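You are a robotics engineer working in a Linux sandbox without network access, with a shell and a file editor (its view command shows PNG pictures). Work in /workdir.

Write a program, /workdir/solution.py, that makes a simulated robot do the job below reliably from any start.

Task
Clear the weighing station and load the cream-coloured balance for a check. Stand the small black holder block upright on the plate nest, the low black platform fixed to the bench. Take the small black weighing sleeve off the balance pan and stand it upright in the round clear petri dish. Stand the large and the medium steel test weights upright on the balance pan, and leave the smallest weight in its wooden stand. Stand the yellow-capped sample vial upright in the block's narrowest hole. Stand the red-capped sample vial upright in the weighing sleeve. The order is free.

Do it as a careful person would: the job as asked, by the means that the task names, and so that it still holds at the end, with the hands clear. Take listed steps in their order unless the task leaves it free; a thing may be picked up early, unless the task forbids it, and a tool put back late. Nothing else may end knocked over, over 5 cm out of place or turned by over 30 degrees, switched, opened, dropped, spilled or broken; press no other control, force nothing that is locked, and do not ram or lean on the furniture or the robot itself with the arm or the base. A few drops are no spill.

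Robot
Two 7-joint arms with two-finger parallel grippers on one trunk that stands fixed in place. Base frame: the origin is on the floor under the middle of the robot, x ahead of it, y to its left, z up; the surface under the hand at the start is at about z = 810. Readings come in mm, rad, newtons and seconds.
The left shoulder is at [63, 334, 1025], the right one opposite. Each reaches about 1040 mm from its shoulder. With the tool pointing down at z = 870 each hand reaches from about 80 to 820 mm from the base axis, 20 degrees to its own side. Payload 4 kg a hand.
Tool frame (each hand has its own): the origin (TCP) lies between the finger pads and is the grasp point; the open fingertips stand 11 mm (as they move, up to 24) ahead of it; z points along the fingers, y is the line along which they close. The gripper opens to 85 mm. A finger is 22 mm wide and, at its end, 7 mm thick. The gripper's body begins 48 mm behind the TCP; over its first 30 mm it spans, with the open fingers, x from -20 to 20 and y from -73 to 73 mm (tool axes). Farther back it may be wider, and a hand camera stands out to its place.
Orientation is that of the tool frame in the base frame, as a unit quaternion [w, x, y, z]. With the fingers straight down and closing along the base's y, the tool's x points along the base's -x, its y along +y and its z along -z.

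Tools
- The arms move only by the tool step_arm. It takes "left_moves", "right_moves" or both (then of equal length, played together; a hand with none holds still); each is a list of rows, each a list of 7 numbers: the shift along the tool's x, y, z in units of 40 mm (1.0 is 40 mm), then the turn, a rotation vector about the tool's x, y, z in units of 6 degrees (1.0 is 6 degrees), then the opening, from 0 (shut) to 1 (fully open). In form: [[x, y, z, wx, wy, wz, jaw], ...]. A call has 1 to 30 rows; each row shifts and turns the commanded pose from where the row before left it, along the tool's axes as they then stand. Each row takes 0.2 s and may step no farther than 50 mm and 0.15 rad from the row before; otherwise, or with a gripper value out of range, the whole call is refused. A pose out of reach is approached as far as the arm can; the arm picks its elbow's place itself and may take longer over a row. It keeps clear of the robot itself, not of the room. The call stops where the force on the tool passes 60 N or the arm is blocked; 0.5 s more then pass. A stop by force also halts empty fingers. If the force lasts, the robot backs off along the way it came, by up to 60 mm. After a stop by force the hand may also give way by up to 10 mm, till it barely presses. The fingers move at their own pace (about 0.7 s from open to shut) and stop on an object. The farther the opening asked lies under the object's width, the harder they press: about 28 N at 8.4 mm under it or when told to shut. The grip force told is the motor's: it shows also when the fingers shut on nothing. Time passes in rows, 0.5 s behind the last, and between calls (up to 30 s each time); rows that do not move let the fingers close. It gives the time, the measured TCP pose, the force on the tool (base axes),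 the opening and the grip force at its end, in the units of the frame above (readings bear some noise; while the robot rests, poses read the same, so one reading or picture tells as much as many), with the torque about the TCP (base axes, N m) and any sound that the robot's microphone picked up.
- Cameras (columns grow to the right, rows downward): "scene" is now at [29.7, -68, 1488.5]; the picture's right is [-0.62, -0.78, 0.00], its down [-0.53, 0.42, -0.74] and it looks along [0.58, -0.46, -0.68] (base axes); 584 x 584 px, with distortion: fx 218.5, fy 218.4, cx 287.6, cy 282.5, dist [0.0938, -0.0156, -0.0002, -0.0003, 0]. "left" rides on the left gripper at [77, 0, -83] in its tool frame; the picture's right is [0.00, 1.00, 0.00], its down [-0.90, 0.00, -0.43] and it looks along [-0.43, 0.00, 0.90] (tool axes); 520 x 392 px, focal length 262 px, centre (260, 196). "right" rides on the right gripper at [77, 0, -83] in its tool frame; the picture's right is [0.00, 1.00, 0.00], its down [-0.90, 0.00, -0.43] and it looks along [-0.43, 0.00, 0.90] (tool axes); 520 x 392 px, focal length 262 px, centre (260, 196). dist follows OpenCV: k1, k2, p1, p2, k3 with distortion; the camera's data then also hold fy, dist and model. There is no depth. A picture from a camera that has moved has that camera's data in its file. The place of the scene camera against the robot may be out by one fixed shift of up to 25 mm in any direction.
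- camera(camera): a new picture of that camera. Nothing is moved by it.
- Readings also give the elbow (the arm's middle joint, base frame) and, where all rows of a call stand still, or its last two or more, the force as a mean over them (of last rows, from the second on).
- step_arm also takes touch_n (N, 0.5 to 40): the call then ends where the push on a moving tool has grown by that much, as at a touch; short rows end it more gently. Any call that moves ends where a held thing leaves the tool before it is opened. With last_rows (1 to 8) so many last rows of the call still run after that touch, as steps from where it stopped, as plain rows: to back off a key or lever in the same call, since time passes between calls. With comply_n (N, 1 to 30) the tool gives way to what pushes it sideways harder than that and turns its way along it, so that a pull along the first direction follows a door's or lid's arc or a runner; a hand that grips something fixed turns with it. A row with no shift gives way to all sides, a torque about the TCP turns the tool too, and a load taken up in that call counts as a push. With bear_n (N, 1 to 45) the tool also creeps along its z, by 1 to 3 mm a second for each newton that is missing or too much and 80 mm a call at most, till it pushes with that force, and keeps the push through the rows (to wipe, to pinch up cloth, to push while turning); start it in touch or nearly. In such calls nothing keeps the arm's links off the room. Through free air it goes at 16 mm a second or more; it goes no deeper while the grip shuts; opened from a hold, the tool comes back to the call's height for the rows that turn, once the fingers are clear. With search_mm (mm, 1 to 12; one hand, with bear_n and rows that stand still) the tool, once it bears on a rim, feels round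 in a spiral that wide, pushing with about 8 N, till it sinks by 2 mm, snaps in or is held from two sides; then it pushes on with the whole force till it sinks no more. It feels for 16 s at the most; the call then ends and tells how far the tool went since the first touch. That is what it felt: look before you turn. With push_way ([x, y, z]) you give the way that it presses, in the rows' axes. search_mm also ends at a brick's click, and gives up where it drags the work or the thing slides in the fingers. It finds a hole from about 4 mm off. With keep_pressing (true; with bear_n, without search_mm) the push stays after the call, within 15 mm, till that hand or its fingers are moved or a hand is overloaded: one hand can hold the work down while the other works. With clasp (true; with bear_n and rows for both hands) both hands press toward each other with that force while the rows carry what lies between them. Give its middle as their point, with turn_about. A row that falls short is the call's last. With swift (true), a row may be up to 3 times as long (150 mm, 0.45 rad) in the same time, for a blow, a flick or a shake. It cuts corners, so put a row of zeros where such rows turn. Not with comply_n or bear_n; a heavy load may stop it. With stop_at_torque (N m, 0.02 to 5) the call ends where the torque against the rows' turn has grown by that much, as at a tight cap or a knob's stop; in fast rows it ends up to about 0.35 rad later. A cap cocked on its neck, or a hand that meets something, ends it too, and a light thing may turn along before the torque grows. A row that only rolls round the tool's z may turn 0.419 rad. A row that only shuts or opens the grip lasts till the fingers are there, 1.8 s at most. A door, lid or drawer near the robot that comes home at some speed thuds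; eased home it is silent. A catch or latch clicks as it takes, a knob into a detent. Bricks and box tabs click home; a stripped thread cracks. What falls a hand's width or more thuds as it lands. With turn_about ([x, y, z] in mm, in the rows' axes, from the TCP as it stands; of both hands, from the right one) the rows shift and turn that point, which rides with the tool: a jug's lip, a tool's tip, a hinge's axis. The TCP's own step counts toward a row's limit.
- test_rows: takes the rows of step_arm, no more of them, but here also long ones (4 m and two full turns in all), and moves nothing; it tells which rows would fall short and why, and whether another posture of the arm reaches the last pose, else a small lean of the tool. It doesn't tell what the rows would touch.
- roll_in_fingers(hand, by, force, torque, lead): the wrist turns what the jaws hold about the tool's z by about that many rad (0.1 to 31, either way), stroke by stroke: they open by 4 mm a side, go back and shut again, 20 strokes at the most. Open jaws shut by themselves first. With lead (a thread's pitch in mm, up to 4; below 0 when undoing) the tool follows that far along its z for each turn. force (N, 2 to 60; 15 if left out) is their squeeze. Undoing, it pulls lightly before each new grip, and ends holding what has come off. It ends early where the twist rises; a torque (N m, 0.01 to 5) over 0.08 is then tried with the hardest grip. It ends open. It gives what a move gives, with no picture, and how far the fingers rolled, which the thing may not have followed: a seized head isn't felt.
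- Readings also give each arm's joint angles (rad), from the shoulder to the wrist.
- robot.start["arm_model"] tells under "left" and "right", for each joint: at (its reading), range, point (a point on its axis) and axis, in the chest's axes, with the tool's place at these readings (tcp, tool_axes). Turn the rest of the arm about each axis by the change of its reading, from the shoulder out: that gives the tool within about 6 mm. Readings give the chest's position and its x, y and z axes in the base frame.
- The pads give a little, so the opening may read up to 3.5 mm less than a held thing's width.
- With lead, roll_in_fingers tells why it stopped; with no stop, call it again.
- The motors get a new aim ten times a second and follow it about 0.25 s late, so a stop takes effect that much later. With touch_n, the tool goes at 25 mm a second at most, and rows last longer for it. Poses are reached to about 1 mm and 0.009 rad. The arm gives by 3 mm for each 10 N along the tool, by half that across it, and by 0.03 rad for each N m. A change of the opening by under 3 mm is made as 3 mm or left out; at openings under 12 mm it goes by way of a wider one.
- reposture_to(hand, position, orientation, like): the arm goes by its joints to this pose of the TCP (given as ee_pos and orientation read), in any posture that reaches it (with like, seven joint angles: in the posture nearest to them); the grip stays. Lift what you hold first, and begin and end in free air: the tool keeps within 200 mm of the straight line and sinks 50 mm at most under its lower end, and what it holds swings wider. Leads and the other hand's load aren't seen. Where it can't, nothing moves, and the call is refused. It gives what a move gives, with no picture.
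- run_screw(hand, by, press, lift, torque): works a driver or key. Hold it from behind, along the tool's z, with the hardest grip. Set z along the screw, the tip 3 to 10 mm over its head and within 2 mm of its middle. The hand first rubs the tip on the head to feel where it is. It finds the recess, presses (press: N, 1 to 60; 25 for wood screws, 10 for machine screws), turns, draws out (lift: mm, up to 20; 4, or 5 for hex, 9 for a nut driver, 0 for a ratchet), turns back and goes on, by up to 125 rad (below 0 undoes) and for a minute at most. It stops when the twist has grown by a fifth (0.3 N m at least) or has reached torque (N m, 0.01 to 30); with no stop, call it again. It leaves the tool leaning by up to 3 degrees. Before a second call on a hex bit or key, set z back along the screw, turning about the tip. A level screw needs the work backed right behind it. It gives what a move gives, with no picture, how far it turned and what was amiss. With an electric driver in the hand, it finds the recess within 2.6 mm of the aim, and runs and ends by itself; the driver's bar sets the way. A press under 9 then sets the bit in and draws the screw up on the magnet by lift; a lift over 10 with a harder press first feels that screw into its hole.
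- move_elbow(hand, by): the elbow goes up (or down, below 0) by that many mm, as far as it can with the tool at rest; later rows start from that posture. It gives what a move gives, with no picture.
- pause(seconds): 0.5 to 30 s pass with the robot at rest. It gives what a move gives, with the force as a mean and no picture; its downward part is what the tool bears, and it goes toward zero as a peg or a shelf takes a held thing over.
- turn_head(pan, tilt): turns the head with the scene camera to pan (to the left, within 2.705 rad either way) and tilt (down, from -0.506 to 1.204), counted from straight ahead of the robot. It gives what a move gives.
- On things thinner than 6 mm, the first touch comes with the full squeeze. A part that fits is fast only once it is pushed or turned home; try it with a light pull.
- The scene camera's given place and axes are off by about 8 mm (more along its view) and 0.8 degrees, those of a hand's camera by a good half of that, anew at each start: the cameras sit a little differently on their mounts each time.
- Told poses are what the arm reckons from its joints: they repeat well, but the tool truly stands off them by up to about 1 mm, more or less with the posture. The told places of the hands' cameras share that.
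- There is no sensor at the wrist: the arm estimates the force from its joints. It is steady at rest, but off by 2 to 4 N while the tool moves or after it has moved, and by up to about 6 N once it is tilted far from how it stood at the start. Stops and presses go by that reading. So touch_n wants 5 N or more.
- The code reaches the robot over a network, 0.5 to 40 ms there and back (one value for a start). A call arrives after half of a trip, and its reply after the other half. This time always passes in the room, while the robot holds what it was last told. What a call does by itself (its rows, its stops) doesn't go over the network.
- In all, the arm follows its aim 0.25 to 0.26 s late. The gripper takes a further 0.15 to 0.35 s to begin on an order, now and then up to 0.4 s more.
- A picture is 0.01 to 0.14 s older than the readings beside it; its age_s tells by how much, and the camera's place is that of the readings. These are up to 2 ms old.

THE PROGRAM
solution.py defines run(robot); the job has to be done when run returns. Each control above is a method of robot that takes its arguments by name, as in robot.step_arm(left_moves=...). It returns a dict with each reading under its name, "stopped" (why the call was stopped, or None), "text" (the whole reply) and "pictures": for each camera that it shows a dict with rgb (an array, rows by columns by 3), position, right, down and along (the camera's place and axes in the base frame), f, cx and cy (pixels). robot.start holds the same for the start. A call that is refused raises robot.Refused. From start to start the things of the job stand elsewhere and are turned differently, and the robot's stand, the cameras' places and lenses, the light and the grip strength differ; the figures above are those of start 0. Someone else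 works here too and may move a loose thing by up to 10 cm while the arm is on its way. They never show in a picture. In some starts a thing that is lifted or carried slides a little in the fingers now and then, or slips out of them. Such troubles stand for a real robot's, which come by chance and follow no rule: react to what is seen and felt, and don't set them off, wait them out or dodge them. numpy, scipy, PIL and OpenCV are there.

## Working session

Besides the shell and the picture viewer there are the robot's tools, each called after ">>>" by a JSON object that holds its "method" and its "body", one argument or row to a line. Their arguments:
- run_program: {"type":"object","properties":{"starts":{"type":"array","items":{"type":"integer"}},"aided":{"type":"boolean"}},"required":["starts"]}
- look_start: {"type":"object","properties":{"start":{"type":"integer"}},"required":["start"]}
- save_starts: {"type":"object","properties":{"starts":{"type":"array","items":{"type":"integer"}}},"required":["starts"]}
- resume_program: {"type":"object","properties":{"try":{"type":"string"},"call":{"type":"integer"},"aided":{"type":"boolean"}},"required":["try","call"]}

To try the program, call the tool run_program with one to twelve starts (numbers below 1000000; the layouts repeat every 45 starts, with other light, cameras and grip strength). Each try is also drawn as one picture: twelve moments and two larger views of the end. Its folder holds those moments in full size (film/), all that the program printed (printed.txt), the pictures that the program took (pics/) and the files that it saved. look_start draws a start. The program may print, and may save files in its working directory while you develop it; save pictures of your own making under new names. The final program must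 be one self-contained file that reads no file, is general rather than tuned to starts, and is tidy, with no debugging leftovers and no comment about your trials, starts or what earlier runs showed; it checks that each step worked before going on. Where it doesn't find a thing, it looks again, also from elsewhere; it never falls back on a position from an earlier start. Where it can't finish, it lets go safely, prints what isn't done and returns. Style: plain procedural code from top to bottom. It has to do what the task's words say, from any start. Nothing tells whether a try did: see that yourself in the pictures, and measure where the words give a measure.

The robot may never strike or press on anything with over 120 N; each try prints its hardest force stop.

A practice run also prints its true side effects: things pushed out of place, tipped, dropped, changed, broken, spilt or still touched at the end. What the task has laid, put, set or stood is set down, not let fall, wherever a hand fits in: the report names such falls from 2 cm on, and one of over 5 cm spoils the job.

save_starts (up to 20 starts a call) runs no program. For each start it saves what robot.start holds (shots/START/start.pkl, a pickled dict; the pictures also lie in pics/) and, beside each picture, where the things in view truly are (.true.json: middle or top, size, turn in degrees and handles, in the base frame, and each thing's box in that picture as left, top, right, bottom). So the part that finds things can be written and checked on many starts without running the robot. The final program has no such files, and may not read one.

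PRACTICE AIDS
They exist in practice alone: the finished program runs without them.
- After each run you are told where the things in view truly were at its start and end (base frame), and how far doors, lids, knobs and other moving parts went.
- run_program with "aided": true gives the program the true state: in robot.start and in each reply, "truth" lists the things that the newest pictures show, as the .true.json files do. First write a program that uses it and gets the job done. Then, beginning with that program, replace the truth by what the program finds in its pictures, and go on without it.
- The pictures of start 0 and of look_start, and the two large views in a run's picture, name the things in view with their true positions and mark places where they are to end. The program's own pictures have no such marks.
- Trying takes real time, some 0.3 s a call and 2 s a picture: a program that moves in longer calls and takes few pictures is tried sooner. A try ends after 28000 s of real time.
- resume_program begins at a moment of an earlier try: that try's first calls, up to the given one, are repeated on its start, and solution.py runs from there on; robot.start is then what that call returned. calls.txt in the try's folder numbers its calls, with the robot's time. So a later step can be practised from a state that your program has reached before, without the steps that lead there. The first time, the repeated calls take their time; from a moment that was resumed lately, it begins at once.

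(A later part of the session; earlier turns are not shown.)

```bash
cd /workdir; cat src/1*.py src/2*.py
```

```text
"""Clear the weighing station and load the balance.

Lengths are in mm and angles in degrees. A pose is (x, y, z, heading, tilt) of the TCP in the base
frame: the hand camera stands toward `heading`, and the fingers point out by `tilt` toward that
side. A sixth number, where there is one, leans the whole hand to its right.
The bench frame has its origin under the middle of the plate nest and x along the nest's long side.
A loose thing is known by the point `at` on the surface under its middle, by its `turn` and by
whether it is `lying` (for the block: on which side); the top of a lying thing points toward `turn`.

The program finds the station and the loose things with the hand cameras. It then carries one thing
at a time, looking again before each grip and after each release. What has moved or slipped out is
sought anew, and in the end everything is checked from two sides.
"""
import cv2
import numpy as np
from scipy.optimize import least_squares
from scipy.spatial.transform import Rotation

SIDE = {"left": 1, "right": -1}
UPPER_ARM, FOREARM, HAND_LENGTH = 420.8, 314.4, 309.5
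OPEN = 85.2
HIGH = 1200.0

BENCH_Z, DISH_Z, NEST_Z, BALANCE_Z, PAN_Z = 810.0, 814.0, 839.0, 856.0, 868.0
PAN = np.array([295.5, 463.0])
NARROW_HOLE = np.array([-12.4, 13.3])

# The station's equipment in the bench frame: x from, x to, y from, y to, bottom, top.
FIXTURES = np.array([
    [-160, 700, -700, 582, 0, BENCH_Z],  # bench
    [-64, -19, 436, 476, 0, 821],  # shaker: four feet, rail, body, rack, vials
    [111, 149, 436, 476, 0, 821],
    [-64, -19, 520, 562, 0, 821],
    [111, 149, 520, 562, 0, 821],
    [-43, 131, 451, 461, 0, 821],
    [-43, 131, 459, 542, 0, 905],
    [-27, 101, 449, 537, 898, 930],
    [-21, 95, 455, 531, 898, 951],
    [195, 226, 392, 534, 0, 860],  # balance: front bar, base, pan, tower, display, lugs
    [224, 366, 395, 531, 0, BALANCE_Z],
    [255.5, 335.5, 431, 495, 0, PAN_Z],
    [362, 530, 392, 535, 0, 1040],
    [385, 530, 388, 538, 0, 1105],
    [378, 402, 372, 555, 0, 872],
    [-64, 64, -43, 43, 0, NEST_Z],  # nest and its corner tabs
    [-70, -55, -47, -33, 0, 845],
    [-70, -55, 33, 47, 0, 845],
    [55, 70, -47, -33, 0, 845],
    [55, 70, 33, 47, 0, 845],
    [-27, 7, 81, 153, 0, 935],  # clamp, its jaws and vial, and the vial's cap on the bench
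    [-22, 2, 87, 147, 0, 948],
    [-20, 0, 96, 138, 0, 960],
    [-18, -2, 109, 125, 0, 986],
    [-69, -54, 270, 285, 0, 820],
    [425, 540, -75, 25, 0, 1090],  # plate hotel
    [225, 700, 660, 810, 0, 970],  # barrier posts and belt
    [-620, -268, -132, 68, 0, 900],  # control box
    [-51, 80, -288, -199, 0, 826],  # well plate and tube rack
    [-213, -85, -278, -188, 0, 862],
], float)

# The clamp's hoses, the shaker's two leads and the balance's cord: a radius and points along them.
CABLES = [
    (7, [(-18, 155, 850), (-16, 190, 852), (0, 215, 853), (25, 232, 853), (80, 252, 832), (95, 272, 820), (105, 283, 815)]),
    (7, [(-18, 155, 830), (-17, 190, 830), (-4, 210, 824), (20, 230, 816), (42, 251, 813), (85, 275, 813)]),
    (5, [(104, 283, 815), (100, 300, 821), (99, 335, 822), (107, 360, 829), (117, 380, 840), (141, 420, 871), (149, 440, 879),
         (150, 455, 880), (143, 464, 879), (131, 466, 878)]),
    (3.5, [(96, 340, 820), (103, 380, 825), (110, 400, 830), (130, 440, 853), (140, 457, 863), (140, 474, 868), (131, 476, 868)]),
    (10, [(445, 369, 815), (475, 374, 945), (505, 380, 1075)]),
]

# Radius and height of each loose thing, its width in the fingers, and how far over its foot they
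# end: as a rule, and where room is short.
SHAPES = {
    "dish": dict(radius=44.0, height=14.0),
    "block": dict(radius=33.0, height=53.0, width=51.0, grips=(25.0, 36.0)),
    "red vial": dict(radius=7.5, height=46.0, width=15.0, grips=(26.0, 17.0)),
    "yellow vial": dict(radius=7.5, height=46.0, width=15.0, grips=(31.0, 17.0)),
    "large weight": dict(radius=11.0, height=39.0, width=22.0, grips=(8.0, 15.0)),
    "medium weight": dict(radius=9.0, height=30.0, width=18.0, grips=(6.0, 12.0)),
    "sleeve": dict(radius=12.5, height=22.0, width=19.5, grips=(7.0, 12.0)),
}
BLOCK_HALF = np.array([23.0, 25.5])
NARROW, BROAD = 1, 2  # the sides that the block can lie on

# What each thing is to stand in, how far its floor lies over its foot, and how deep it is.
HOLDERS = {"sleeve": ("dish", 4.0, 0.0), "red vial": ("sleeve", 3.0, 17.0), "yellow vial": ("block", 25.0, 28.0)}

state = {}


def wrap(angle, period=360.0):
    return (angle + period / 2) % period - period / 2


def unit(vectors):
    return vectors / np.maximum(np.linalg.norm(vectors, axis=-1, keepdims=True), 1e-9)


def apart(first, second):
    """Level distance between points."""
    return np.linalg.norm(np.asarray(first)[..., :2] - np.asarray(second)[..., :2], axis=-1)


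def turned(points, angle):
    """Points (x, y, ...) turned about the vertical."""
    points = np.array(points, float)
    c, s = np.cos(np.radians(angle)), np.sin(np.radians(angle))
    points[..., :2] = points[..., :2] @ np.array([[c, s], [-s, c]])
    return points


def from_bench(points):
    points = turned(points, state["bench"][2])
    points[..., :2] += state["bench"][:2]
    return points


def to_bench(points):
    points = np.array(points, float)
    points[..., :2] -= state["bench"][:2]
    return turned(points, -state["bench"][2])


# ---------------------------------------------------------------- the arm and the room around it

def axes_of(heading, tilt, lean=0.0):
    """The tool's axes as columns."""
    heading, tilt, lean = (np.radians(angle)[..., None] for angle in np.broadcast_arrays(heading, tilt, lean))
    ahead = np.cos(heading) * [1, 0, 0] + np.sin(heading) * [0, 1, 0]
    up = np.cos(lean) * [0, 0, 1] + np.sin(lean) * np.cross(ahead, [0, 0, 1])
    x, z = np.cos(tilt) * ahead + np.sin(tilt) * up, np.sin(tilt) * ahead - np.cos(tilt) * up
    return np.stack([x, np.cross(z, x), z], -1)


def axes_at(poses):
    return axes_of(*np.moveaxis(poses[..., 3:], -1, 0))


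def shoulder(hand):
    return np.array([60.0, 330.0 * SIDE[hand], 1025.0])


def bearing(hand, points):
    offset = np.asarray(points)[..., :2] - shoulder(hand)[:2]
    return np.degrees(np.arctan2(offset[..., 1], offset[..., 0]))


def unwound(hand, poses):
    """The same poses with the heading that the wrist reaches without passing its stop."""
    poses = np.array(poses, float)
    poses[..., 3] = bearing(hand, poses) + wrap(poses[..., 3] - bearing(hand, poses))
    return poses


def angle_about(axis, start, end):
    return np.arctan2((np.cross(start, end) * axis).sum(-1), (start * end).sum(-1))


def posture(hand, poses):
    """Elbow, wrist and joint angles of the arm that holds these poses with its elbow up."""
    axes = axes_at(poses)
    tool = axes[..., 2]
    wrist = poses[..., :3] - HAND_LENGTH * tool
    line = wrist - shoulder(hand)
    span = np.clip(np.linalg.norm(line, axis=-1, keepdims=True), 120, UPPER_ARM + FOREARM - 0.1)
    line = unit(line)
    up = unit([0, 0, 1] - line * line[..., 2:])
    along = (UPPER_ARM ** 2 - FOREARM ** 2 + span ** 2) / (2 * span)
    upper = along * line + np.sqrt(UPPER_ARM ** 2 - along ** 2) * up
    elbow = shoulder(hand) + upper
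    fore, hinge = unit(wrist - elbow), np.cross(up, line)
    bend = unit(np.cross(fore, tool))
    side = SIDE[hand]
    joints = np.stack([-side * np.radians(bearing(hand, wrist)),
                       angle_about(hinge, np.array([0, 0, 1.0]), unit(upper)),
                       np.zeros(line.shape[:-1]),
                       angle_about(hinge, unit(upper), fore),
                       side * angle_about(fore, hinge, bend),
                       angle_about(bend, fore, tool),
                       side * angle_about(tool, bend, -axes[..., 1])], -1)
    return elbow, wrist, joints


def strain(hand, poses):
    """0 for an easy posture, 1 at the end of what the arm can do."""
    elbow, wrist, joints = posture(hand, poses)
    span, line = np.linalg.norm(wrist - shoulder(hand), axis=-1), unit(wrist - shoulder(hand))
    hand_angle, forearm_angle = (np.arccos(np.clip((unit(part) * line).sum(-1), -1, 1)) for part in (poses[..., :3] - wrist, wrist - elbow))
    least_bend = hand_angle - forearm_angle  # wherever the elbow swings; at 0 the wrist may flip over
    roll, bend, spin = np.abs(np.moveaxis(joints[..., 4:], -1, 0))
    spin = np.where(roll < 2, spin, np.radians(abs(poses[..., 3] - bearing(hand, poses))) + 1.5)
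    return np.max([0 * span, (span - 640) / 94.5, (380 - span) / 95, (260 - apart(poses, shoulder(hand))) / 90,
                   (0.3 - joints[..., 1]) / 0.25,
                   (0.5 - least_bend) / 0.55, (bend - 1.7) / 0.25, (roll - 1.2) / 2.1, (spin - 1.6) / 1.1,
                   abs(poses[..., 3] - bearing(hand, poses)) / 40 - 3,
                   (-SIDE[hand] * bearing(hand, wrist) - 55) / 30,
                   (SIDE[hand] * bearing(hand, wrist) - 100) / 30], axis=0)


def fingertip(gap):
    return np.sqrt(57.4 ** 2 - (gap / 2 - 5.6) ** 2) - 32.9


def hand_balls(gap):
    """Balls (x, y, z, radius) in the tool frame that cover the hand."""
    y, tip = gap / 2, fingertip(gap)
    pivot = np.array([5, y + 25.5, tip - 51, 8])
    knuckle = np.array([5, 55 + gap / 12, -63 - gap / 3.6, 9])
    quarter = np.array([[7.5, y + 3.3, tip - 3.5, 3.5], [7, y + 4, tip - 13, 4.2], [6, y + 5.5, tip - 26, 5.5],
                        [6, y + 9, tip - 40, 8], [12, y / 2 + 9, tip / 2 - 62, 9], pivot, knuckle, (pivot + knuckle) / 2])
    half = np.vstack([quarter, quarter * [-1, 1, 1, 1], [[0, 20, -76, 22], [62, 22, -158, 28], [-36, 10, -103, 22]]])
    middle = [[83, 0, -97, 26], [50, 0, -100, 24], [0, 0, -103, 42], [0, 0, -140, 40], [0, 0, -180, 40],
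              [0, 0, -220, 44], [0, 0, -262, 50], [0, 0, -HAND_LENGTH, 58]]
    return np.vstack([half, half * [1, -1, 1, 1], middle])


def girth(name, thing):
    """How high the axis of a lying thing is over the surface, and its width in the fingers."""
    if name == "block":
        return (BLOCK_HALF[0], 2 * BLOCK_HALF[1]) if thing["lying"] == BROAD else (BLOCK_HALF[1], 2 * BLOCK_HALF[0])
    return SHAPES[name]["radius"], SHAPES[name]["width"]


def corners_of(name, thing):
    """Points around both ends of a loose thing."""
    radius, height = SHAPES[name]["radius"], SHAPES[name]["height"]
    points = np.array([turned([radius, 0, z], angle) for z in (0, height) for angle in range(0, 360, 45)])
    if name == "block":
        points[:, :2] = np.clip(1.1 * points[:, :2], -BLOCK_HALF, BLOCK_HALF)
    if thing["lying"]:
        points = turned(points, 90 * (thing["lying"] != BROAD))[:, ::-1] + [-height / 2, 0, girth(name, thing)[0]]
    return thing["at"] + turned(points, thing["turn"])


def fixed_solids():
    """Rows of (x, y, half x, half y, bottom, top, ring, rounding) in the bench frame."""
    rows = [[(x0 + x1) / 2, (y0 + y1) / 2, (x1 - x0) / 2, (y1 - y0) / 2, bottom, top, 0, 0]
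            for x0, x1, y0, y1, bottom, top in FIXTURES]
    for radius, points in CABLES:
        for start, end in zip(points, points[1:]):
            count = 1 + int(apart(start, end) / (1.7 * radius))
            rise = abs(end[2] - start[2]) / count / 2 + radius
            rows += [[x, y, 0, 0, z - rise, z + rise, 0, radius] for x, y, z in np.linspace(start, end, 2 * count + 1)[1::2]]
    return np.array(rows)


FIXED_SOLIDS = fixed_solids()


def loose_solids(skip=None):
    rows = []
    for name, thing in state["things"].items():
        if name != skip:
            radius, height = SHAPES[name]["radius"], SHAPES[name]["height"]
            if thing["lying"]:
                radius, height = np.hypot(girth(name, thing)[0], height / 2), 2 * girth(name, thing)[0]
            ring, rounding = (radius - 1, 1.0) if name == "dish" else (0.0, radius)
            rows.append([*to_bench(thing["at"])[:2], 0, 0, 0, thing["at"][2] + height, ring, rounding])
    return np.reshape(rows, (-1, 8))


def distance_to(solids, points, far=100.0):
    """How far the points are from the nearest solid, up to `far`."""
    points = to_bench(points).astype(np.float32)
    least = np.full(points.shape[:-1], far, np.float32)
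    x, y, z = (points[..., i].copy() for i in range(3))
    low, high = points.reshape(-1, 3).min(0) - far, points.reshape(-1, 3).max(0) + far
    half = solids[:, 2:4] + solids[:, 6:].sum(1, keepdims=True)
    near = (solids[:, :2] + half > low[:2]).all(1) & (solids[:, :2] - half < high[:2]).all(1) & (solids[:, 5] > low[2])
    for cx, cy, hx, hy, bottom, top, ring, rounding in solids[near].tolist():
        aside = np.sqrt(np.maximum(abs(x - cx) - hx, 0) ** 2 + np.maximum(abs(y - cy) - hy, 0) ** 2)
        aside = np.maximum(abs(aside - ring) - rounding, 0)
        least = np.minimum(least, np.sqrt(aside ** 2 + np.maximum(np.maximum(z - top, bottom - z), 0) ** 2))
    return least


def clearance(hand, poses, gap, skip=None, load=None):
    """Least free distance around the hand, the arm and the `load`, a set of points in the tool frame."""
    solids, balls = np.vstack([FIXED_SOLIDS, loose_solids(skip)]), hand_balls(gap)
    if load is not None:
        balls = np.vstack([balls, np.column_stack([load, np.zeros(len(load))])])
    centres = poses[:, None, :3] + balls[:, :3] @ axes_at(poses).swapaxes(1, 2)
    column = np.where(centres[..., 2] < 1150, apart(centres, shoulder(hand)) - 70, np.inf)
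    least = (np.minimum(distance_to(solids, centres), column) - balls[:, 3]).min(1)
    elbow, wrist, _ = posture(hand, poses)
    forearm = elbow[:, None] + np.linspace(0, 0.85, 6)[:, None] * (wrist - elbow)[:, None]
    room = distance_to(solids, forearm).min(1) - 53
    return np.minimum(least, np.maximum(0.4 * room, room - 12))  # the elbow may swing a little


def surface_under(points):
    """The points moved onto the surface below them; their z is nan where no loose thing can rest."""
    points = np.column_stack([points[:, :2], np.full(len(points), BENCH_Z)])
    x, y = to_bench(points).T[:2]
    for x0, x1, y0, y1, bottom, top in FIXTURES:
        points[(x > x0 + 2) & (x < x1 - 2) & (y > y0 + 2) & (y < y1 - 2) & (points[:, 2] < top) & (bottom == 0), 2] = top
    points[~np.isin(points[:, 2], [BENCH_Z, NEST_Z, BALANCE_Z, PAN_Z]), 2] = np.nan
    if "dish" in state["things"]:
        points[apart(points, state["things"]["dish"]["at"]) < 38, 2] = DISH_Z
    return points


def shifted(pose, up=0.0, back=0.0):
    pose = np.array(pose, float)
    pose[..., 2] += up
    pose[..., 0] -= back * np.cos(np.radians(pose[..., 3]))
    pose[..., 1] -= back * np.sin(np.radians(pose[..., 3]))
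    return pose
```

```bash
cd /workdir; cat src/5*.py src/6*.py src/7*.py
```

```text
# ---------------------------------------------------------------- taking pictures

PITCH = np.radians(25.5)
MOUNT_AT = np.array([77.0, 0.0, -83.5])
MOUNT_AXES = np.array([[0, 1, 0], [-np.cos(PITCH), 0, -np.sin(PITCH)], [-np.sin(PITCH), 0, np.cos(PITCH)]]).T


def view_of(hand, picture):
    """A hand camera's picture, with the place of the resting tool when it was taken."""
    at, axes = tool_frame(hand)
    view = dict(hand=hand, rgb=np.asarray(picture["rgb"]), f=picture["f"], centre=np.array([picture["cx"], picture["cy"]]),
                at=at, axes=axes, gap=finger_gap(hand), load=load_of(hand))
    if view["gap"] > OPEN - 0.6 and len(state["finger views"][hand]) < 20:
        state["finger views"][hand].append(view)
    return view


def look(hand):
    command("pause", seconds=0.5)
    return view_of(hand, state["robot"].camera(camera=hand)["pictures"][hand])


def hidden(eyes, points):
    """Whether tall equipment stands between the eyes and the points."""
    start = to_bench(points)
    ray = to_bench(eyes) - start
    ray = np.where(abs(ray) < 1e-6, 1e-6, ray)
    blocked = np.zeros(ray.shape[:-1], bool)
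    for x0, x1, y0, y1, bottom, top in FIXTURES[(FIXTURES[:, 5] > 855) & (FIXTURES[:, 2] < 600)]:
        low, high = ([x0 + 2, y0 + 2, bottom] - start) / ray, ([x1 - 2, y1 - 2, top - 3] - start) / ray
        blocked |= np.maximum(np.minimum(low, high).max(-1), 0) < np.minimum(np.maximum(low, high).min(-1), 1)
    return blocked


def viewpoint(point, distance, earlier, side):
    """A hand and a pose from which the camera sees the point well: not as the `earlier` views did, or low from one side."""
    best = (np.inf, None, None)
    for hand in SIDE:
        swivel, tilt, far = (a.ravel() for a in np.meshgrid(np.arange(-105, 106, 15.0), np.arange(-15, 76, 7.5), [1, 1.25, 1.6]))
        heading = bearing(hand, point) + swivel
        axes = axes_of(heading, tilt)
        eyes = point - distance * far[:, None] * (axes @ MOUNT_AXES @ unit(np.array([0, -0.1, 1])))
        poses = unwound(hand, np.column_stack([eyes - axes @ MOUNT_AT, heading, tilt]))
        hard = strain(hand, poses)
        cost = (hard / 0.7) ** 2 + ((tilt - 22) / 35) ** 2 + (swivel / 100) ** 2 + 2 * (far - 1)
        cost += 0.8 * state["parked"][hand] + 100 * (hard > 0.85) + 100 * (poses[:, 2] < 905)
        cost += 100 * (clearance(hand, poses, OPEN) < 25)
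        for offset in ([0, 0, 0], [7, 7, 0], [7, -7, 0], [-7, 7, 0], [-7, -7, 0]):
            cost += 3 * hidden(eyes, point + offset)
        for view in earlier:
            cost += 3 * (np.linalg.norm(unit(eyes - point) - unit(camera_of(view)[0] - point), axis=1) < 0.35)
        if side is not None:
            cost += 10 * np.linalg.norm(unit(eyes - point) - turned([0.7, 0, 0.7], side), axis=1)
        if cost.min() < best[0]:
            best = (cost.min(), hand, poses[cost.argmin()])
    return best[1:] if best[0] < 100 else (None, None)


def look_at(point, distance, count=1, earlier=(), side=None):
    """Up to `count` views of a point, each from another side."""
    views = []
    for _ in range(count):
        hand, pose = viewpoint(np.asarray(point, float), distance, [*earlier, *views], side)
        if hand and travel(hand, pose):
            set_fingers(hand, OPEN)
            views.append(look(hand))
    return views


# ---------------------------------------------------------------- the cameras

# The fingers' edges are rounded, which makes the camera seem to sit off its place by this much.
EDGE_OFFSET = np.array([-0.2, 0.0, 1.0, 0.28, 0.0, 0.0])


def mounted(shift):
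    """Place and axes of a hand camera in the tool frame, for a small error of its mount."""
    return MOUNT_AT + MOUNT_AXES @ shift[:3], MOUNT_AXES @ Rotation.from_rotvec(np.radians(shift[3:])).as_matrix()


def camera_of(view):
    at, axes = mounted(state["mount"][view["hand"]])
    return view["at"] + view["axes"] @ at, view["axes"] @ axes


def pixels(view, eye, axes, points):
    seen = (points - eye) @ axes
    return view["centre"] + view["f"] * seen[..., :2] / np.maximum(seen[..., 2:], 1)


def sample(image, uv):
    uv = np.asarray(uv, np.float32)
    return cv2.remap(image, uv[..., 0], uv[..., 1], cv2.INTER_LINEAR)


def finger_edges():
    """Points on the edges of the open fingers, the edges' directions and the sign of their contrast."""
    y, tip, rows = OPEN / 2, 9.5, []
    edges = [((11, y + 1.3, tip - 6), (11, y + 1.3, tip - 35), 16, 1),
             ((11, y + 6.46, tip - 8), (11, y + 6.46, tip - 35), 16, -1),
             ((11, y + 2.3, tip - 3), (11, y + 5.5, tip - 3), 5, 0),
             ((11, y + 2.3, tip - 37), (11, y + 5.5, tip - 37), 5, 1),
             ((-11, y, tip - 6), (-11, y, tip - 33), 12, -1),
             ((6, y, tip), (-6, y, tip), 6, -1)]
    for side in (-1, 1):
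        for start, end, count, sign in edges:
            points = np.linspace(start, end, count) * [1, side, 1]
            rows += [[*point, *unit(points[-1] - points[0]), sign * side] for point in points]
    rows = np.array(rows)
    return rows[:, :3], rows[:, 3:6], rows[:, 6]


def calibrate(hand):
    """Find how the camera sits on its mount from the open fingers in its pictures."""
    views = state["finger views"][hand]
    grey = cv2.GaussianBlur(np.mean([view["rgb"].mean(2) for view in views], 0).astype(np.float32), (0, 0), 0.7)
    points, tangents, signs = finger_edges()

    def seen(shift, offset=0.0):
        return pixels(views[0], *mounted(shift), points + offset)

    def normals(shift):
        return unit(seen(shift, tangents) - seen(shift))[:, ::-1] * [1, -1]

    shift = np.zeros(6)
    grid = np.mgrid[-11:12, -11:12, -16:17:1.5].reshape(3, -1).T
    uv, soft = seen(shift, -(grid @ MOUNT_AXES.T)[:, None]), cv2.GaussianBlur(np.log(grey + 10), (0, 0), 1.2)
    slope = sample(soft, uv + normals(shift)) - sample(soft, uv - normals(shift))
    shift[:3] = grid[np.tanh(slope * signs / 0.08).sum(1).argmax()]
    for reach in (3, 2, 1.5):
        offsets, normal = np.arange(-reach, reach + 0.01, 0.1), normals(shift)
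        uv = seen(shift)[:, None] + normal[:, None] * offsets[:, None]
        rise = sample(grey, uv + 0.7 * normal[:, None]) - sample(grey, uv - 0.7 * normal[:, None])
        rise = cv2.GaussianBlur(np.where(signs[:, None] == 0, abs(rise), rise * signs[:, None]), (0, 0), 3, sigmaY=0.01)
        peak = rise.argmax(1)
        found = uv[np.arange(len(uv)), peak]
        weight = np.clip(rise.max(1) / 20, 0, 1) * (peak > 0) * (peak < len(offsets) - 1)
        shift = least_squares(lambda s: np.r_[weight * ((seen(s) - found) * normal).sum(1), 0.3 * s[3:]],
                              shift, loss="cauchy", f_scale=0.3).x
    state["mount"][hand] = shift + EDGE_OFFSET


def open_area(view):
    """1 where the picture shows the room, 0 where it shows the fingers or what they hold."""
    if "open" not in view:
        eye, axes = mounted(state["mount"][view["hand"]])
        y, tip = view["gap"] / 2, fingertip(view["gap"])
        parts = [((-11.5, 11.5), (y - 0.5, y + 7.5), (tip - 0.5, tip - 40)),
                 ((-12, 12), (y + 5, y + 13), (tip - 20, tip - 40)),
                 ((-15, 15), (y - 2, y + 20), (tip - 38, tip - 60)),
                 ((-15, 15), (y + 10, y + 33), (tip - 46, tip - 70)),
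                 ((-20, 20), (0, 40), (-42, -75))]
        bodies = [np.array(np.meshgrid(*part)).reshape(3, -1).T * [1, side, 1] for part in parts for side in (-1, 1)]
        if view["load"] is not None:
            bodies.append(view["load"] + 0.15 * (view["load"] - view["load"].mean(0)))
        area = np.ones(view["rgb"].shape[:2], np.float32)
        for body in bodies:
            cv2.fillConvexPoly(area, cv2.convexHull(np.round(pixels(view, eye, axes, body)).astype(np.int32)), 0)
        area[:2], area[-2:], area[:, :2], area[:, -2:] = 0, 0, 0, 0
        view["open"] = area
    return view["open"]


def layers_of(view):
    """Brightness, redness and yellowness as logarithms, so that light and colour cast matter little; and plain brightness."""
    if "layers" not in view:
        red, green, blue = np.moveaxis(np.log(view["rgb"].astype(np.float32) + 25), 2, 0)
        grey = view["rgb"].mean(2, dtype=np.float32)
        view["layers"] = np.dstack([np.log(grey + 10), red - 1.3 * green + 0.3 * blue, 1.5 * green - blue - 0.5 * red, grey / 300])
    return view["layers"]


# ---------------------------------------------------------------- outlines and matching them to pictures

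GREY, RED, YELLOW, GLEAM = 0, 1, 2, 3
DARKER, EITHER, LIGHTER, THIN, GLINT, PLAIN = -1, 0, 1, 2, 3, 4


def ring(radius, z, count, layer, inside, centre=(0, 0), arc=180, middle=0, facing=np.nan):
    """Outline rows: a point, its outward normal, the layer, the look of the inner side, a breadth, and the side that shows it."""
    angles = np.radians(middle + arc * ((np.arange(count) + 0.5) * 2 / count - 1))
    return [[centre[0] + radius * c, centre[1] + radius * s, z, c, s, 0, layer, inside, 0, facing]
            for c, s in zip(np.cos(angles), np.sin(angles))]


def edge(start, end, z, count, layer, inside, breadth=0.0, one_sided=False):
    """A straight outline with its inner side on the left."""
    dx, dy = unit(np.subtract(end, start))
    facing = np.arctan2(-dx, dy) if one_sided else np.nan
    return [[*point, z, dy, -dx, 0, layer, inside, breadth, facing] for point in np.linspace(start, end, 2 * count + 1)[1::2]]


def box(x0, x1, y0, y1, *look):
    corners = [(x0, y0), (x1, y0), (x1, y1), (x0, y1), (x0, y0)]
    return [row for start, end in zip(corners, corners[1:]) for row in edge(start, end, *look)]


def flanks(radius, low, high, count, layer, inside):
    """The two sides of an upright cylinder that is seen from +x."""
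    return [[0, side * radius, z, 0, side, 0, layer, inside, 0, 0] for z in np.linspace(low, high, count) for side in (-1, 1)]


def sides(radius, start, end, *look):
    """The two sides of a cylinder that lies along x and is seen from +z."""
    return edge((start, -radius), (end, -radius), 0, *look) + edge((end, radius), (start, radius), 0, *look)


def hoop(radius, x, outward, count, layer, inside, breadth=0.0, arc=(5, 40)):
    """Two near parts of a circle round that cylinder."""
    return [[x, side * radius * np.sin(angle), radius * np.cos(angle), outward, 0, 0, layer, inside, breadth, np.nan]
            for angle in np.radians(np.linspace(*arc, count)) for side in (-1, 1)]


def vial_outline(colour):
    rows = ring(3.2, 46, 10, colour, DARKER) + ring(6.6, 46, 12, colour, LIGHTER, arc=100, middle=180) + ring(6.6, 40.4, 7, colour, LIGHTER, arc=75)
    return rows + (ring(3.2, 46, 6, GREY, LIGHTER) if colour == RED else ring(6.6, 46, 12, GREY, LIGHTER))


def weight_outline(radius, height):
    return (ring(0.88 * radius, 0.955 * height, 18, GREY, GLINT, arc=125, middle=180)
            + ring(0.88 * radius, 0.955 * height, 6, GREY, EITHER, arc=55) + ring(0.98 * radius, 0.71 * height, 8, GREY, GLINT, arc=80)
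            + ring(radius, 0, 6, GREY, DARKER, arc=80, facing=0) + flanks(radius, 2, 0.5 * height, 4, GREY, DARKER))


def lying_vial_outline(colour):
    return (sides(6.6, 17, 22.5, 4, colour, LIGHTER) + hoop(6.6, 16.5, -1, 3, colour, LIGHTER) + hoop(6.6, 23, 1, 2, colour, LIGHTER)
            + sides(7.3, -19, 2, 5, GREY, LIGHTER) + hoop(7.5, -19, 1, 2, colour, LIGHTER))


def lying_weight_outline(radius, height):
    return (sides(0.65 * radius, -0.5 * height, 0.24 * height, 3, GLEAM, GLINT, 0.6 * radius)
            + hoop(radius, -0.51 * height, -1, 4, GLEAM, LIGHTER, 1.2, (5, 50)) + hoop(radius, 0.255 * height, 1, 3, GLEAM, LIGHTER, 1.5, (32, 55))
            + sides(0.35 * radius, 0.28 * height, 0.35 * height, 2, GLEAM, LIGHTER, 2)
            + hoop(0.75 * radius, 0.37 * height, -1, 2, GLEAM, LIGHTER, 1.5, (35, 55)) + hoop(0.75 * radius, 0.5 * height, 1, 3, GLEAM, LIGHTER, 1.5))


def block_outline(narrow_hole):
    """The top of the block, with the given look of its narrow hole."""
    return (ring(10.8, 51.0, 16, GREY, DARKER, (7.5, -7.2)) + ring(4.1, 51.0, 8, GREY, DARKER, (14.0, 14.8))
            + ring(4.1, 51.0, 8, GREY, DARKER, (-12.7, -13.4)) + narrow_hole + box(-22.8, 22.8, -25.3, 25.3, 52.0, 6, GREY, EITHER))


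def lying_block_outline(half_width, top):
    rim = (-26.3, 26.3, -half_width, half_width)
    return (box(*rim, top, 6, GREY, EITHER) + box(*rim, top, 4, GREY, LIGHTER, 0, True) + box(*rim, 0, 4, GREY, DARKER, 0, True)
            + box(-13, 13, -13, 13, top, 2, GREY, PLAIN, 9))


def block_end_outline(quarters):
    """The holes of a block that lies with its top toward +x, rolled by so many quarter turns."""
    rows = np.array(block_outline(ring(8.0, 51.0, 14, GREY, DARKER, NARROW_HOLE))[:46])
    rows[:, :3] = turned(rows[:, :3], 90 * quarters)[:, ::-1] * [1, 1, -1] + [-26.5, 0, BLOCK_HALF[quarters % 2]]
    rows[:, 3:6], rows[:, 9] = turned(rows[:, 3:6], 90 * quarters)[:, ::-1] * [1, 1, -1], 0
    return rows


OUTLINES = {name: np.array(rows, np.float32) for name, rows in {
    "block": block_outline(ring(8.0, 51.0, 14, GREY, DARKER, NARROW_HOLE)),
    "filled block": block_outline(ring(3.2, 71, 7, YELLOW, DARKER, NARROW_HOLE) + ring(6.6, 71, 12, YELLOW, LIGHTER, NARROW_HOLE)),
    "lying block": lying_block_outline(22.8, 50.5),
    "flat block": lying_block_outline(25.3, 45.5),
    **{f"block end {quarters}": block_end_outline(quarters) for quarters in range(4)},
    "sleeve": (ring(8.6, 21.2, 24, GREY, DARKER) + ring(12.3, 0.5, 12, GREY, EITHER, arc=110)
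               + flanks(9.75, 8, 18, 3, GREY, DARKER)),
    "filled sleeve": (ring(8.2, 22, 10, GREY, LIGHTER, arc=60) + ring(12.3, 0.5, 12, GREY, EITHER, arc=100)
                      + flanks(9.75, 6, 20, 5, GREY, DARKER)),
    "large weight": weight_outline(11, 39),
    "medium weight": weight_outline(9, 30),
    "yellow vial": vial_outline(YELLOW),
    "red vial": vial_outline(RED),
    "lying sleeve": (sides(9.75, -6.5, 11, 5, GREY, DARKER) + sides(12.3, -10.5, -8.5, 3, GREY, DARKER) + sides(5.5, -5, 9, 3, GREY, LIGHTER, 3)
                     + hoop(9.75, 11, 1, 3, GREY, EITHER, arc=(10, 65)) + hoop(12.3, -11, -1, 3, GREY, EITHER, arc=(10, 65))
                     + hoop(11.8, -8.2, 1, 3, GREY, DARKER, arc=(72, 88)) + hoop(9.75, 2, 1, 5, GREY, PLAIN, 4, (5, 60))),
    "lying large weight": lying_weight_outline(11, 39),
    "lying medium weight": lying_weight_outline(9, 30),
    "lying yellow vial": lying_vial_outline(YELLOW),
    "lying red vial": lying_vial_outline(RED),
    "dish": ring(43.4, 13.4, 32, GREY, THIN) + ring(44.0, 4.0, 16, GREY, THIN),
    "bench": (box(109, 214, -295, -190, BENCH_Z, 5, YELLOW, LIGHTER) + box(118, 205, -286, -199, BENCH_Z, 5, YELLOW, DARKER)
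              + box(255.5, 335.5, 431, 495, PAN_Z, 4, GREY, DARKER)
              + edge((226, 397), (360, 397), 856, 8, GREY, LIGHTER) + edge((360, 531), (226, 531), 856, 8, GREY, LIGHTER)
              + ring(6, NEST_Z, 6, GREY, LIGHTER, (14, 14)) + ring(6, NEST_Z, 6, GREY, LIGHTER, (-14, -14))),
}.items()}
ROUND = [name for name in OUTLINES if name != "bench" and "block" not in name and "lying" not in name]
AXIS_HEIGHT = {"lying " + name: min(shape["radius"], 11.3) for name, shape in SHAPES.items() if name not in ("block", "dish")}


def outline_axes(name, turns, rays):
    """The outline's axes at each place; that of a round thing is turned about its own axis to face the camera."""
    x = unit(rays * [1, 1, 0]) if name in ROUND else axes_of(turns, 0)[..., 0]
    z = unit(rays - x * (rays * x).sum(1, keepdims=True)) if name in AXIS_HEIGHT else 0 * x + [0, 0, 1]
    return np.stack([x, np.cross(z, x), z], -1)


def match(views, name, places, spread=0.0, masked=True):
    """How well the outline fits the pictures at each place (x, y, z, turn): about 0 for not at all, 1 at best."""
    outline = OUTLINES[name]
    layer, inside, breadth, facing = outline[:, 6:].T
    count, places = len(outline), places + [0, 0, AXIS_HEIGHT.get(name, 0), 0]
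    total, support = np.zeros(len(places)), np.zeros(len(places))
    for view in views:
        eye, axes = camera_of(view)
        tops = places[:, :3] + [0, 0, outline[:, 2].max()]
        depth = (tops - eye) @ axes[:, 2]
        rows = np.arange(len(places))
        if name != "bench":
            uv = pixels(view, eye, axes, tops)
            rows = rows[(depth > 60) & (abs(uv - view["centre"]) < view["centre"] + 10).all(1)]
            rows = rows[~hidden(eye, tops[rows])]
        else:
            depth = np.full(len(places), 1.15 * (eye[2] - BENCH_Z))
        if not len(rows):
            continue
        blur = np.clip(0.55 * spread * view["f"] / np.median(depth[rows]), 0.5, 4)
        layers = cv2.GaussianBlur(layers_of(view), (0, 0), blur)
        for chunk in np.array_split(rows, 1 + len(rows) // 1000):
            ray = eye - places[chunk, :3]
            own = outline_axes(name, places[chunk, 3], ray)
            basis = (axes.T @ own).astype(np.float32)
            middle = basis @ outline[:, :3].T - (ray @ axes)[:, :, None].astype(np.float32)
            reach = np.maximum(spread, 1.2 * depth[chunk] / view["f"]).astype(np.float32)
            outward = basis @ outline[:, 3:6].T * np.maximum(reach[:, None, None], breadth)
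            seen = np.concatenate([middle - outward, middle + outward, middle], 2)
            u, v = (np.float32(view["centre"][i]) + np.float32(view["f"]) * seen[:, i] / np.maximum(seen[:, 2], 1) for i in (0, 1))
            values = cv2.remap(layers, u, v, cv2.INTER_LINEAR)[:, np.arange(3 * count), np.tile(layer, 3).astype(int)]
            inner, outer, on = values[:, :count], values[:, count:2 * count], values[:, 2 * count:]
            step = np.select([inside == THIN, inside == GLINT, inside == EITHER, inside == PLAIN],
                             [3 * abs(on - (inner + outer) / 2) - abs(inner - outer) / 2, np.maximum(inner, on) - outer,
                              abs(inner - outer), 0.06 - abs(inner - on) - abs(outer - on)],
                             inside * (inner - outer))
            area = open_area(view) if masked else np.ones_like(open_area(view))
            free = cv2.remap(area, u[:, count:2 * count].copy(), v[:, count:2 * count].copy(), cv2.INTER_NEAREST)
            slant = (ray[:, None] @ own)[:, 0, :2] @ [np.cos(facing), np.sin(facing)] / abs(ray[:, 2:])
            shown = free * np.where(np.isnan(facing), 1, np.clip((slant - 0.1) / 0.25, 0, 1))
            total[chunk] += (shown * step / (abs(step) + 0.2)).sum(1) / count
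            support[chunk] += shown.sum(1) / count
    return total / (support + 0.25)


def climb(views, name, place, steps, masked=True):
    """Improve a place by trying its neighbours at ever smaller distances; `steps` are the first ones."""
    steps = np.array(steps, float)
    offsets = np.array(np.meshgrid(*[[-2, -1, 0, 1, 2] if step else [0] for step in steps])).reshape(4, -1).T
    while True:
        places = place + offsets * steps
        scores = match(views, name, places, 0.8 * steps[0], masked)
        place = places[scores.argmax()]
        if steps[0] < 0.15:
            return place, scores.max()
        steps /= 2


def best_near(views, name, place, reach, masked=True):
    """The best place within `reach` of the given one, and its score."""
    offsets = np.arange(-reach, reach + 0.1, 1.0)
    turns = [0] if name in ROUND else np.arange(-9, 10, 3.0)
    places = place + np.array(np.meshgrid(offsets, offsets, [0], turns)).reshape(4, -1).T
    best = places[match(views, name, places, 0.8, masked).argmax()]
    return climb(views, name, best, [0.5, 0.5, 0, 0 if name in ROUND else 1.5], masked)


def find_tape(views):
    """The middle and the turn of the square of yellow tape, from a plan of the bench top."""
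    x, y = np.meshgrid(np.arange(0, 1600, 3.0), np.arange(-1400, 1400, 3.0))
    floor = np.dstack([x, y, np.full_like(x, BENCH_Z)])
    total, support = 0, 0.3
    for view in views:
        uv = pixels(view, *camera_of(view), floor)
        yellow = cv2.morphologyEx(cv2.GaussianBlur(layers_of(view)[..., YELLOW], (0, 0), 0.8), cv2.MORPH_TOPHAT, np.ones((15, 15)))
        free = sample(open_area(view), uv)
        total, support = total + free * np.minimum(sample(yellow, uv), 0.35), support + free
    plan, best = (total / support).astype(np.float32), (-np.inf, None)
    cells = np.dstack(np.meshgrid(*[np.arange(-90, 91, 3.0)] * 2))
    for turn in np.arange(0, 90, 3.0):
        out = abs(abs(turned(cells, -turn)).max(-1) - 48)
        kernel = (out < 4) / (out < 4).sum() - (abs(out - 12) < 4) / (abs(out - 12) < 4).sum()
        _, score, _, (column, row) = cv2.minMaxLoc(cv2.filter2D(plan, -1, kernel))
        if score > best[0]:
            best = (score, np.array([x[row, column], y[row, column], turn]))
    return best[1]


def fit_bench(views):
    """The bench frame (x, y, turn) that fits the pictures best, and its score."""
    tape = find_tape(views)
    turns = (tape[2] + np.arange(0, 360, 90)[:, None] + np.arange(-5, 5.1, 0.4)).ravel()
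    places = np.array([[*(tape[:2] - turned([161.5, -242.5], turn)), 0, turn] for turn in turns])
    place, score = climb(views, "bench", places[match(views, "bench", places, 4).argmax()], [2.4, 2.4, 0, 0.3])
    return np.array([place[0], place[1], wrap(place[3])]), score
```

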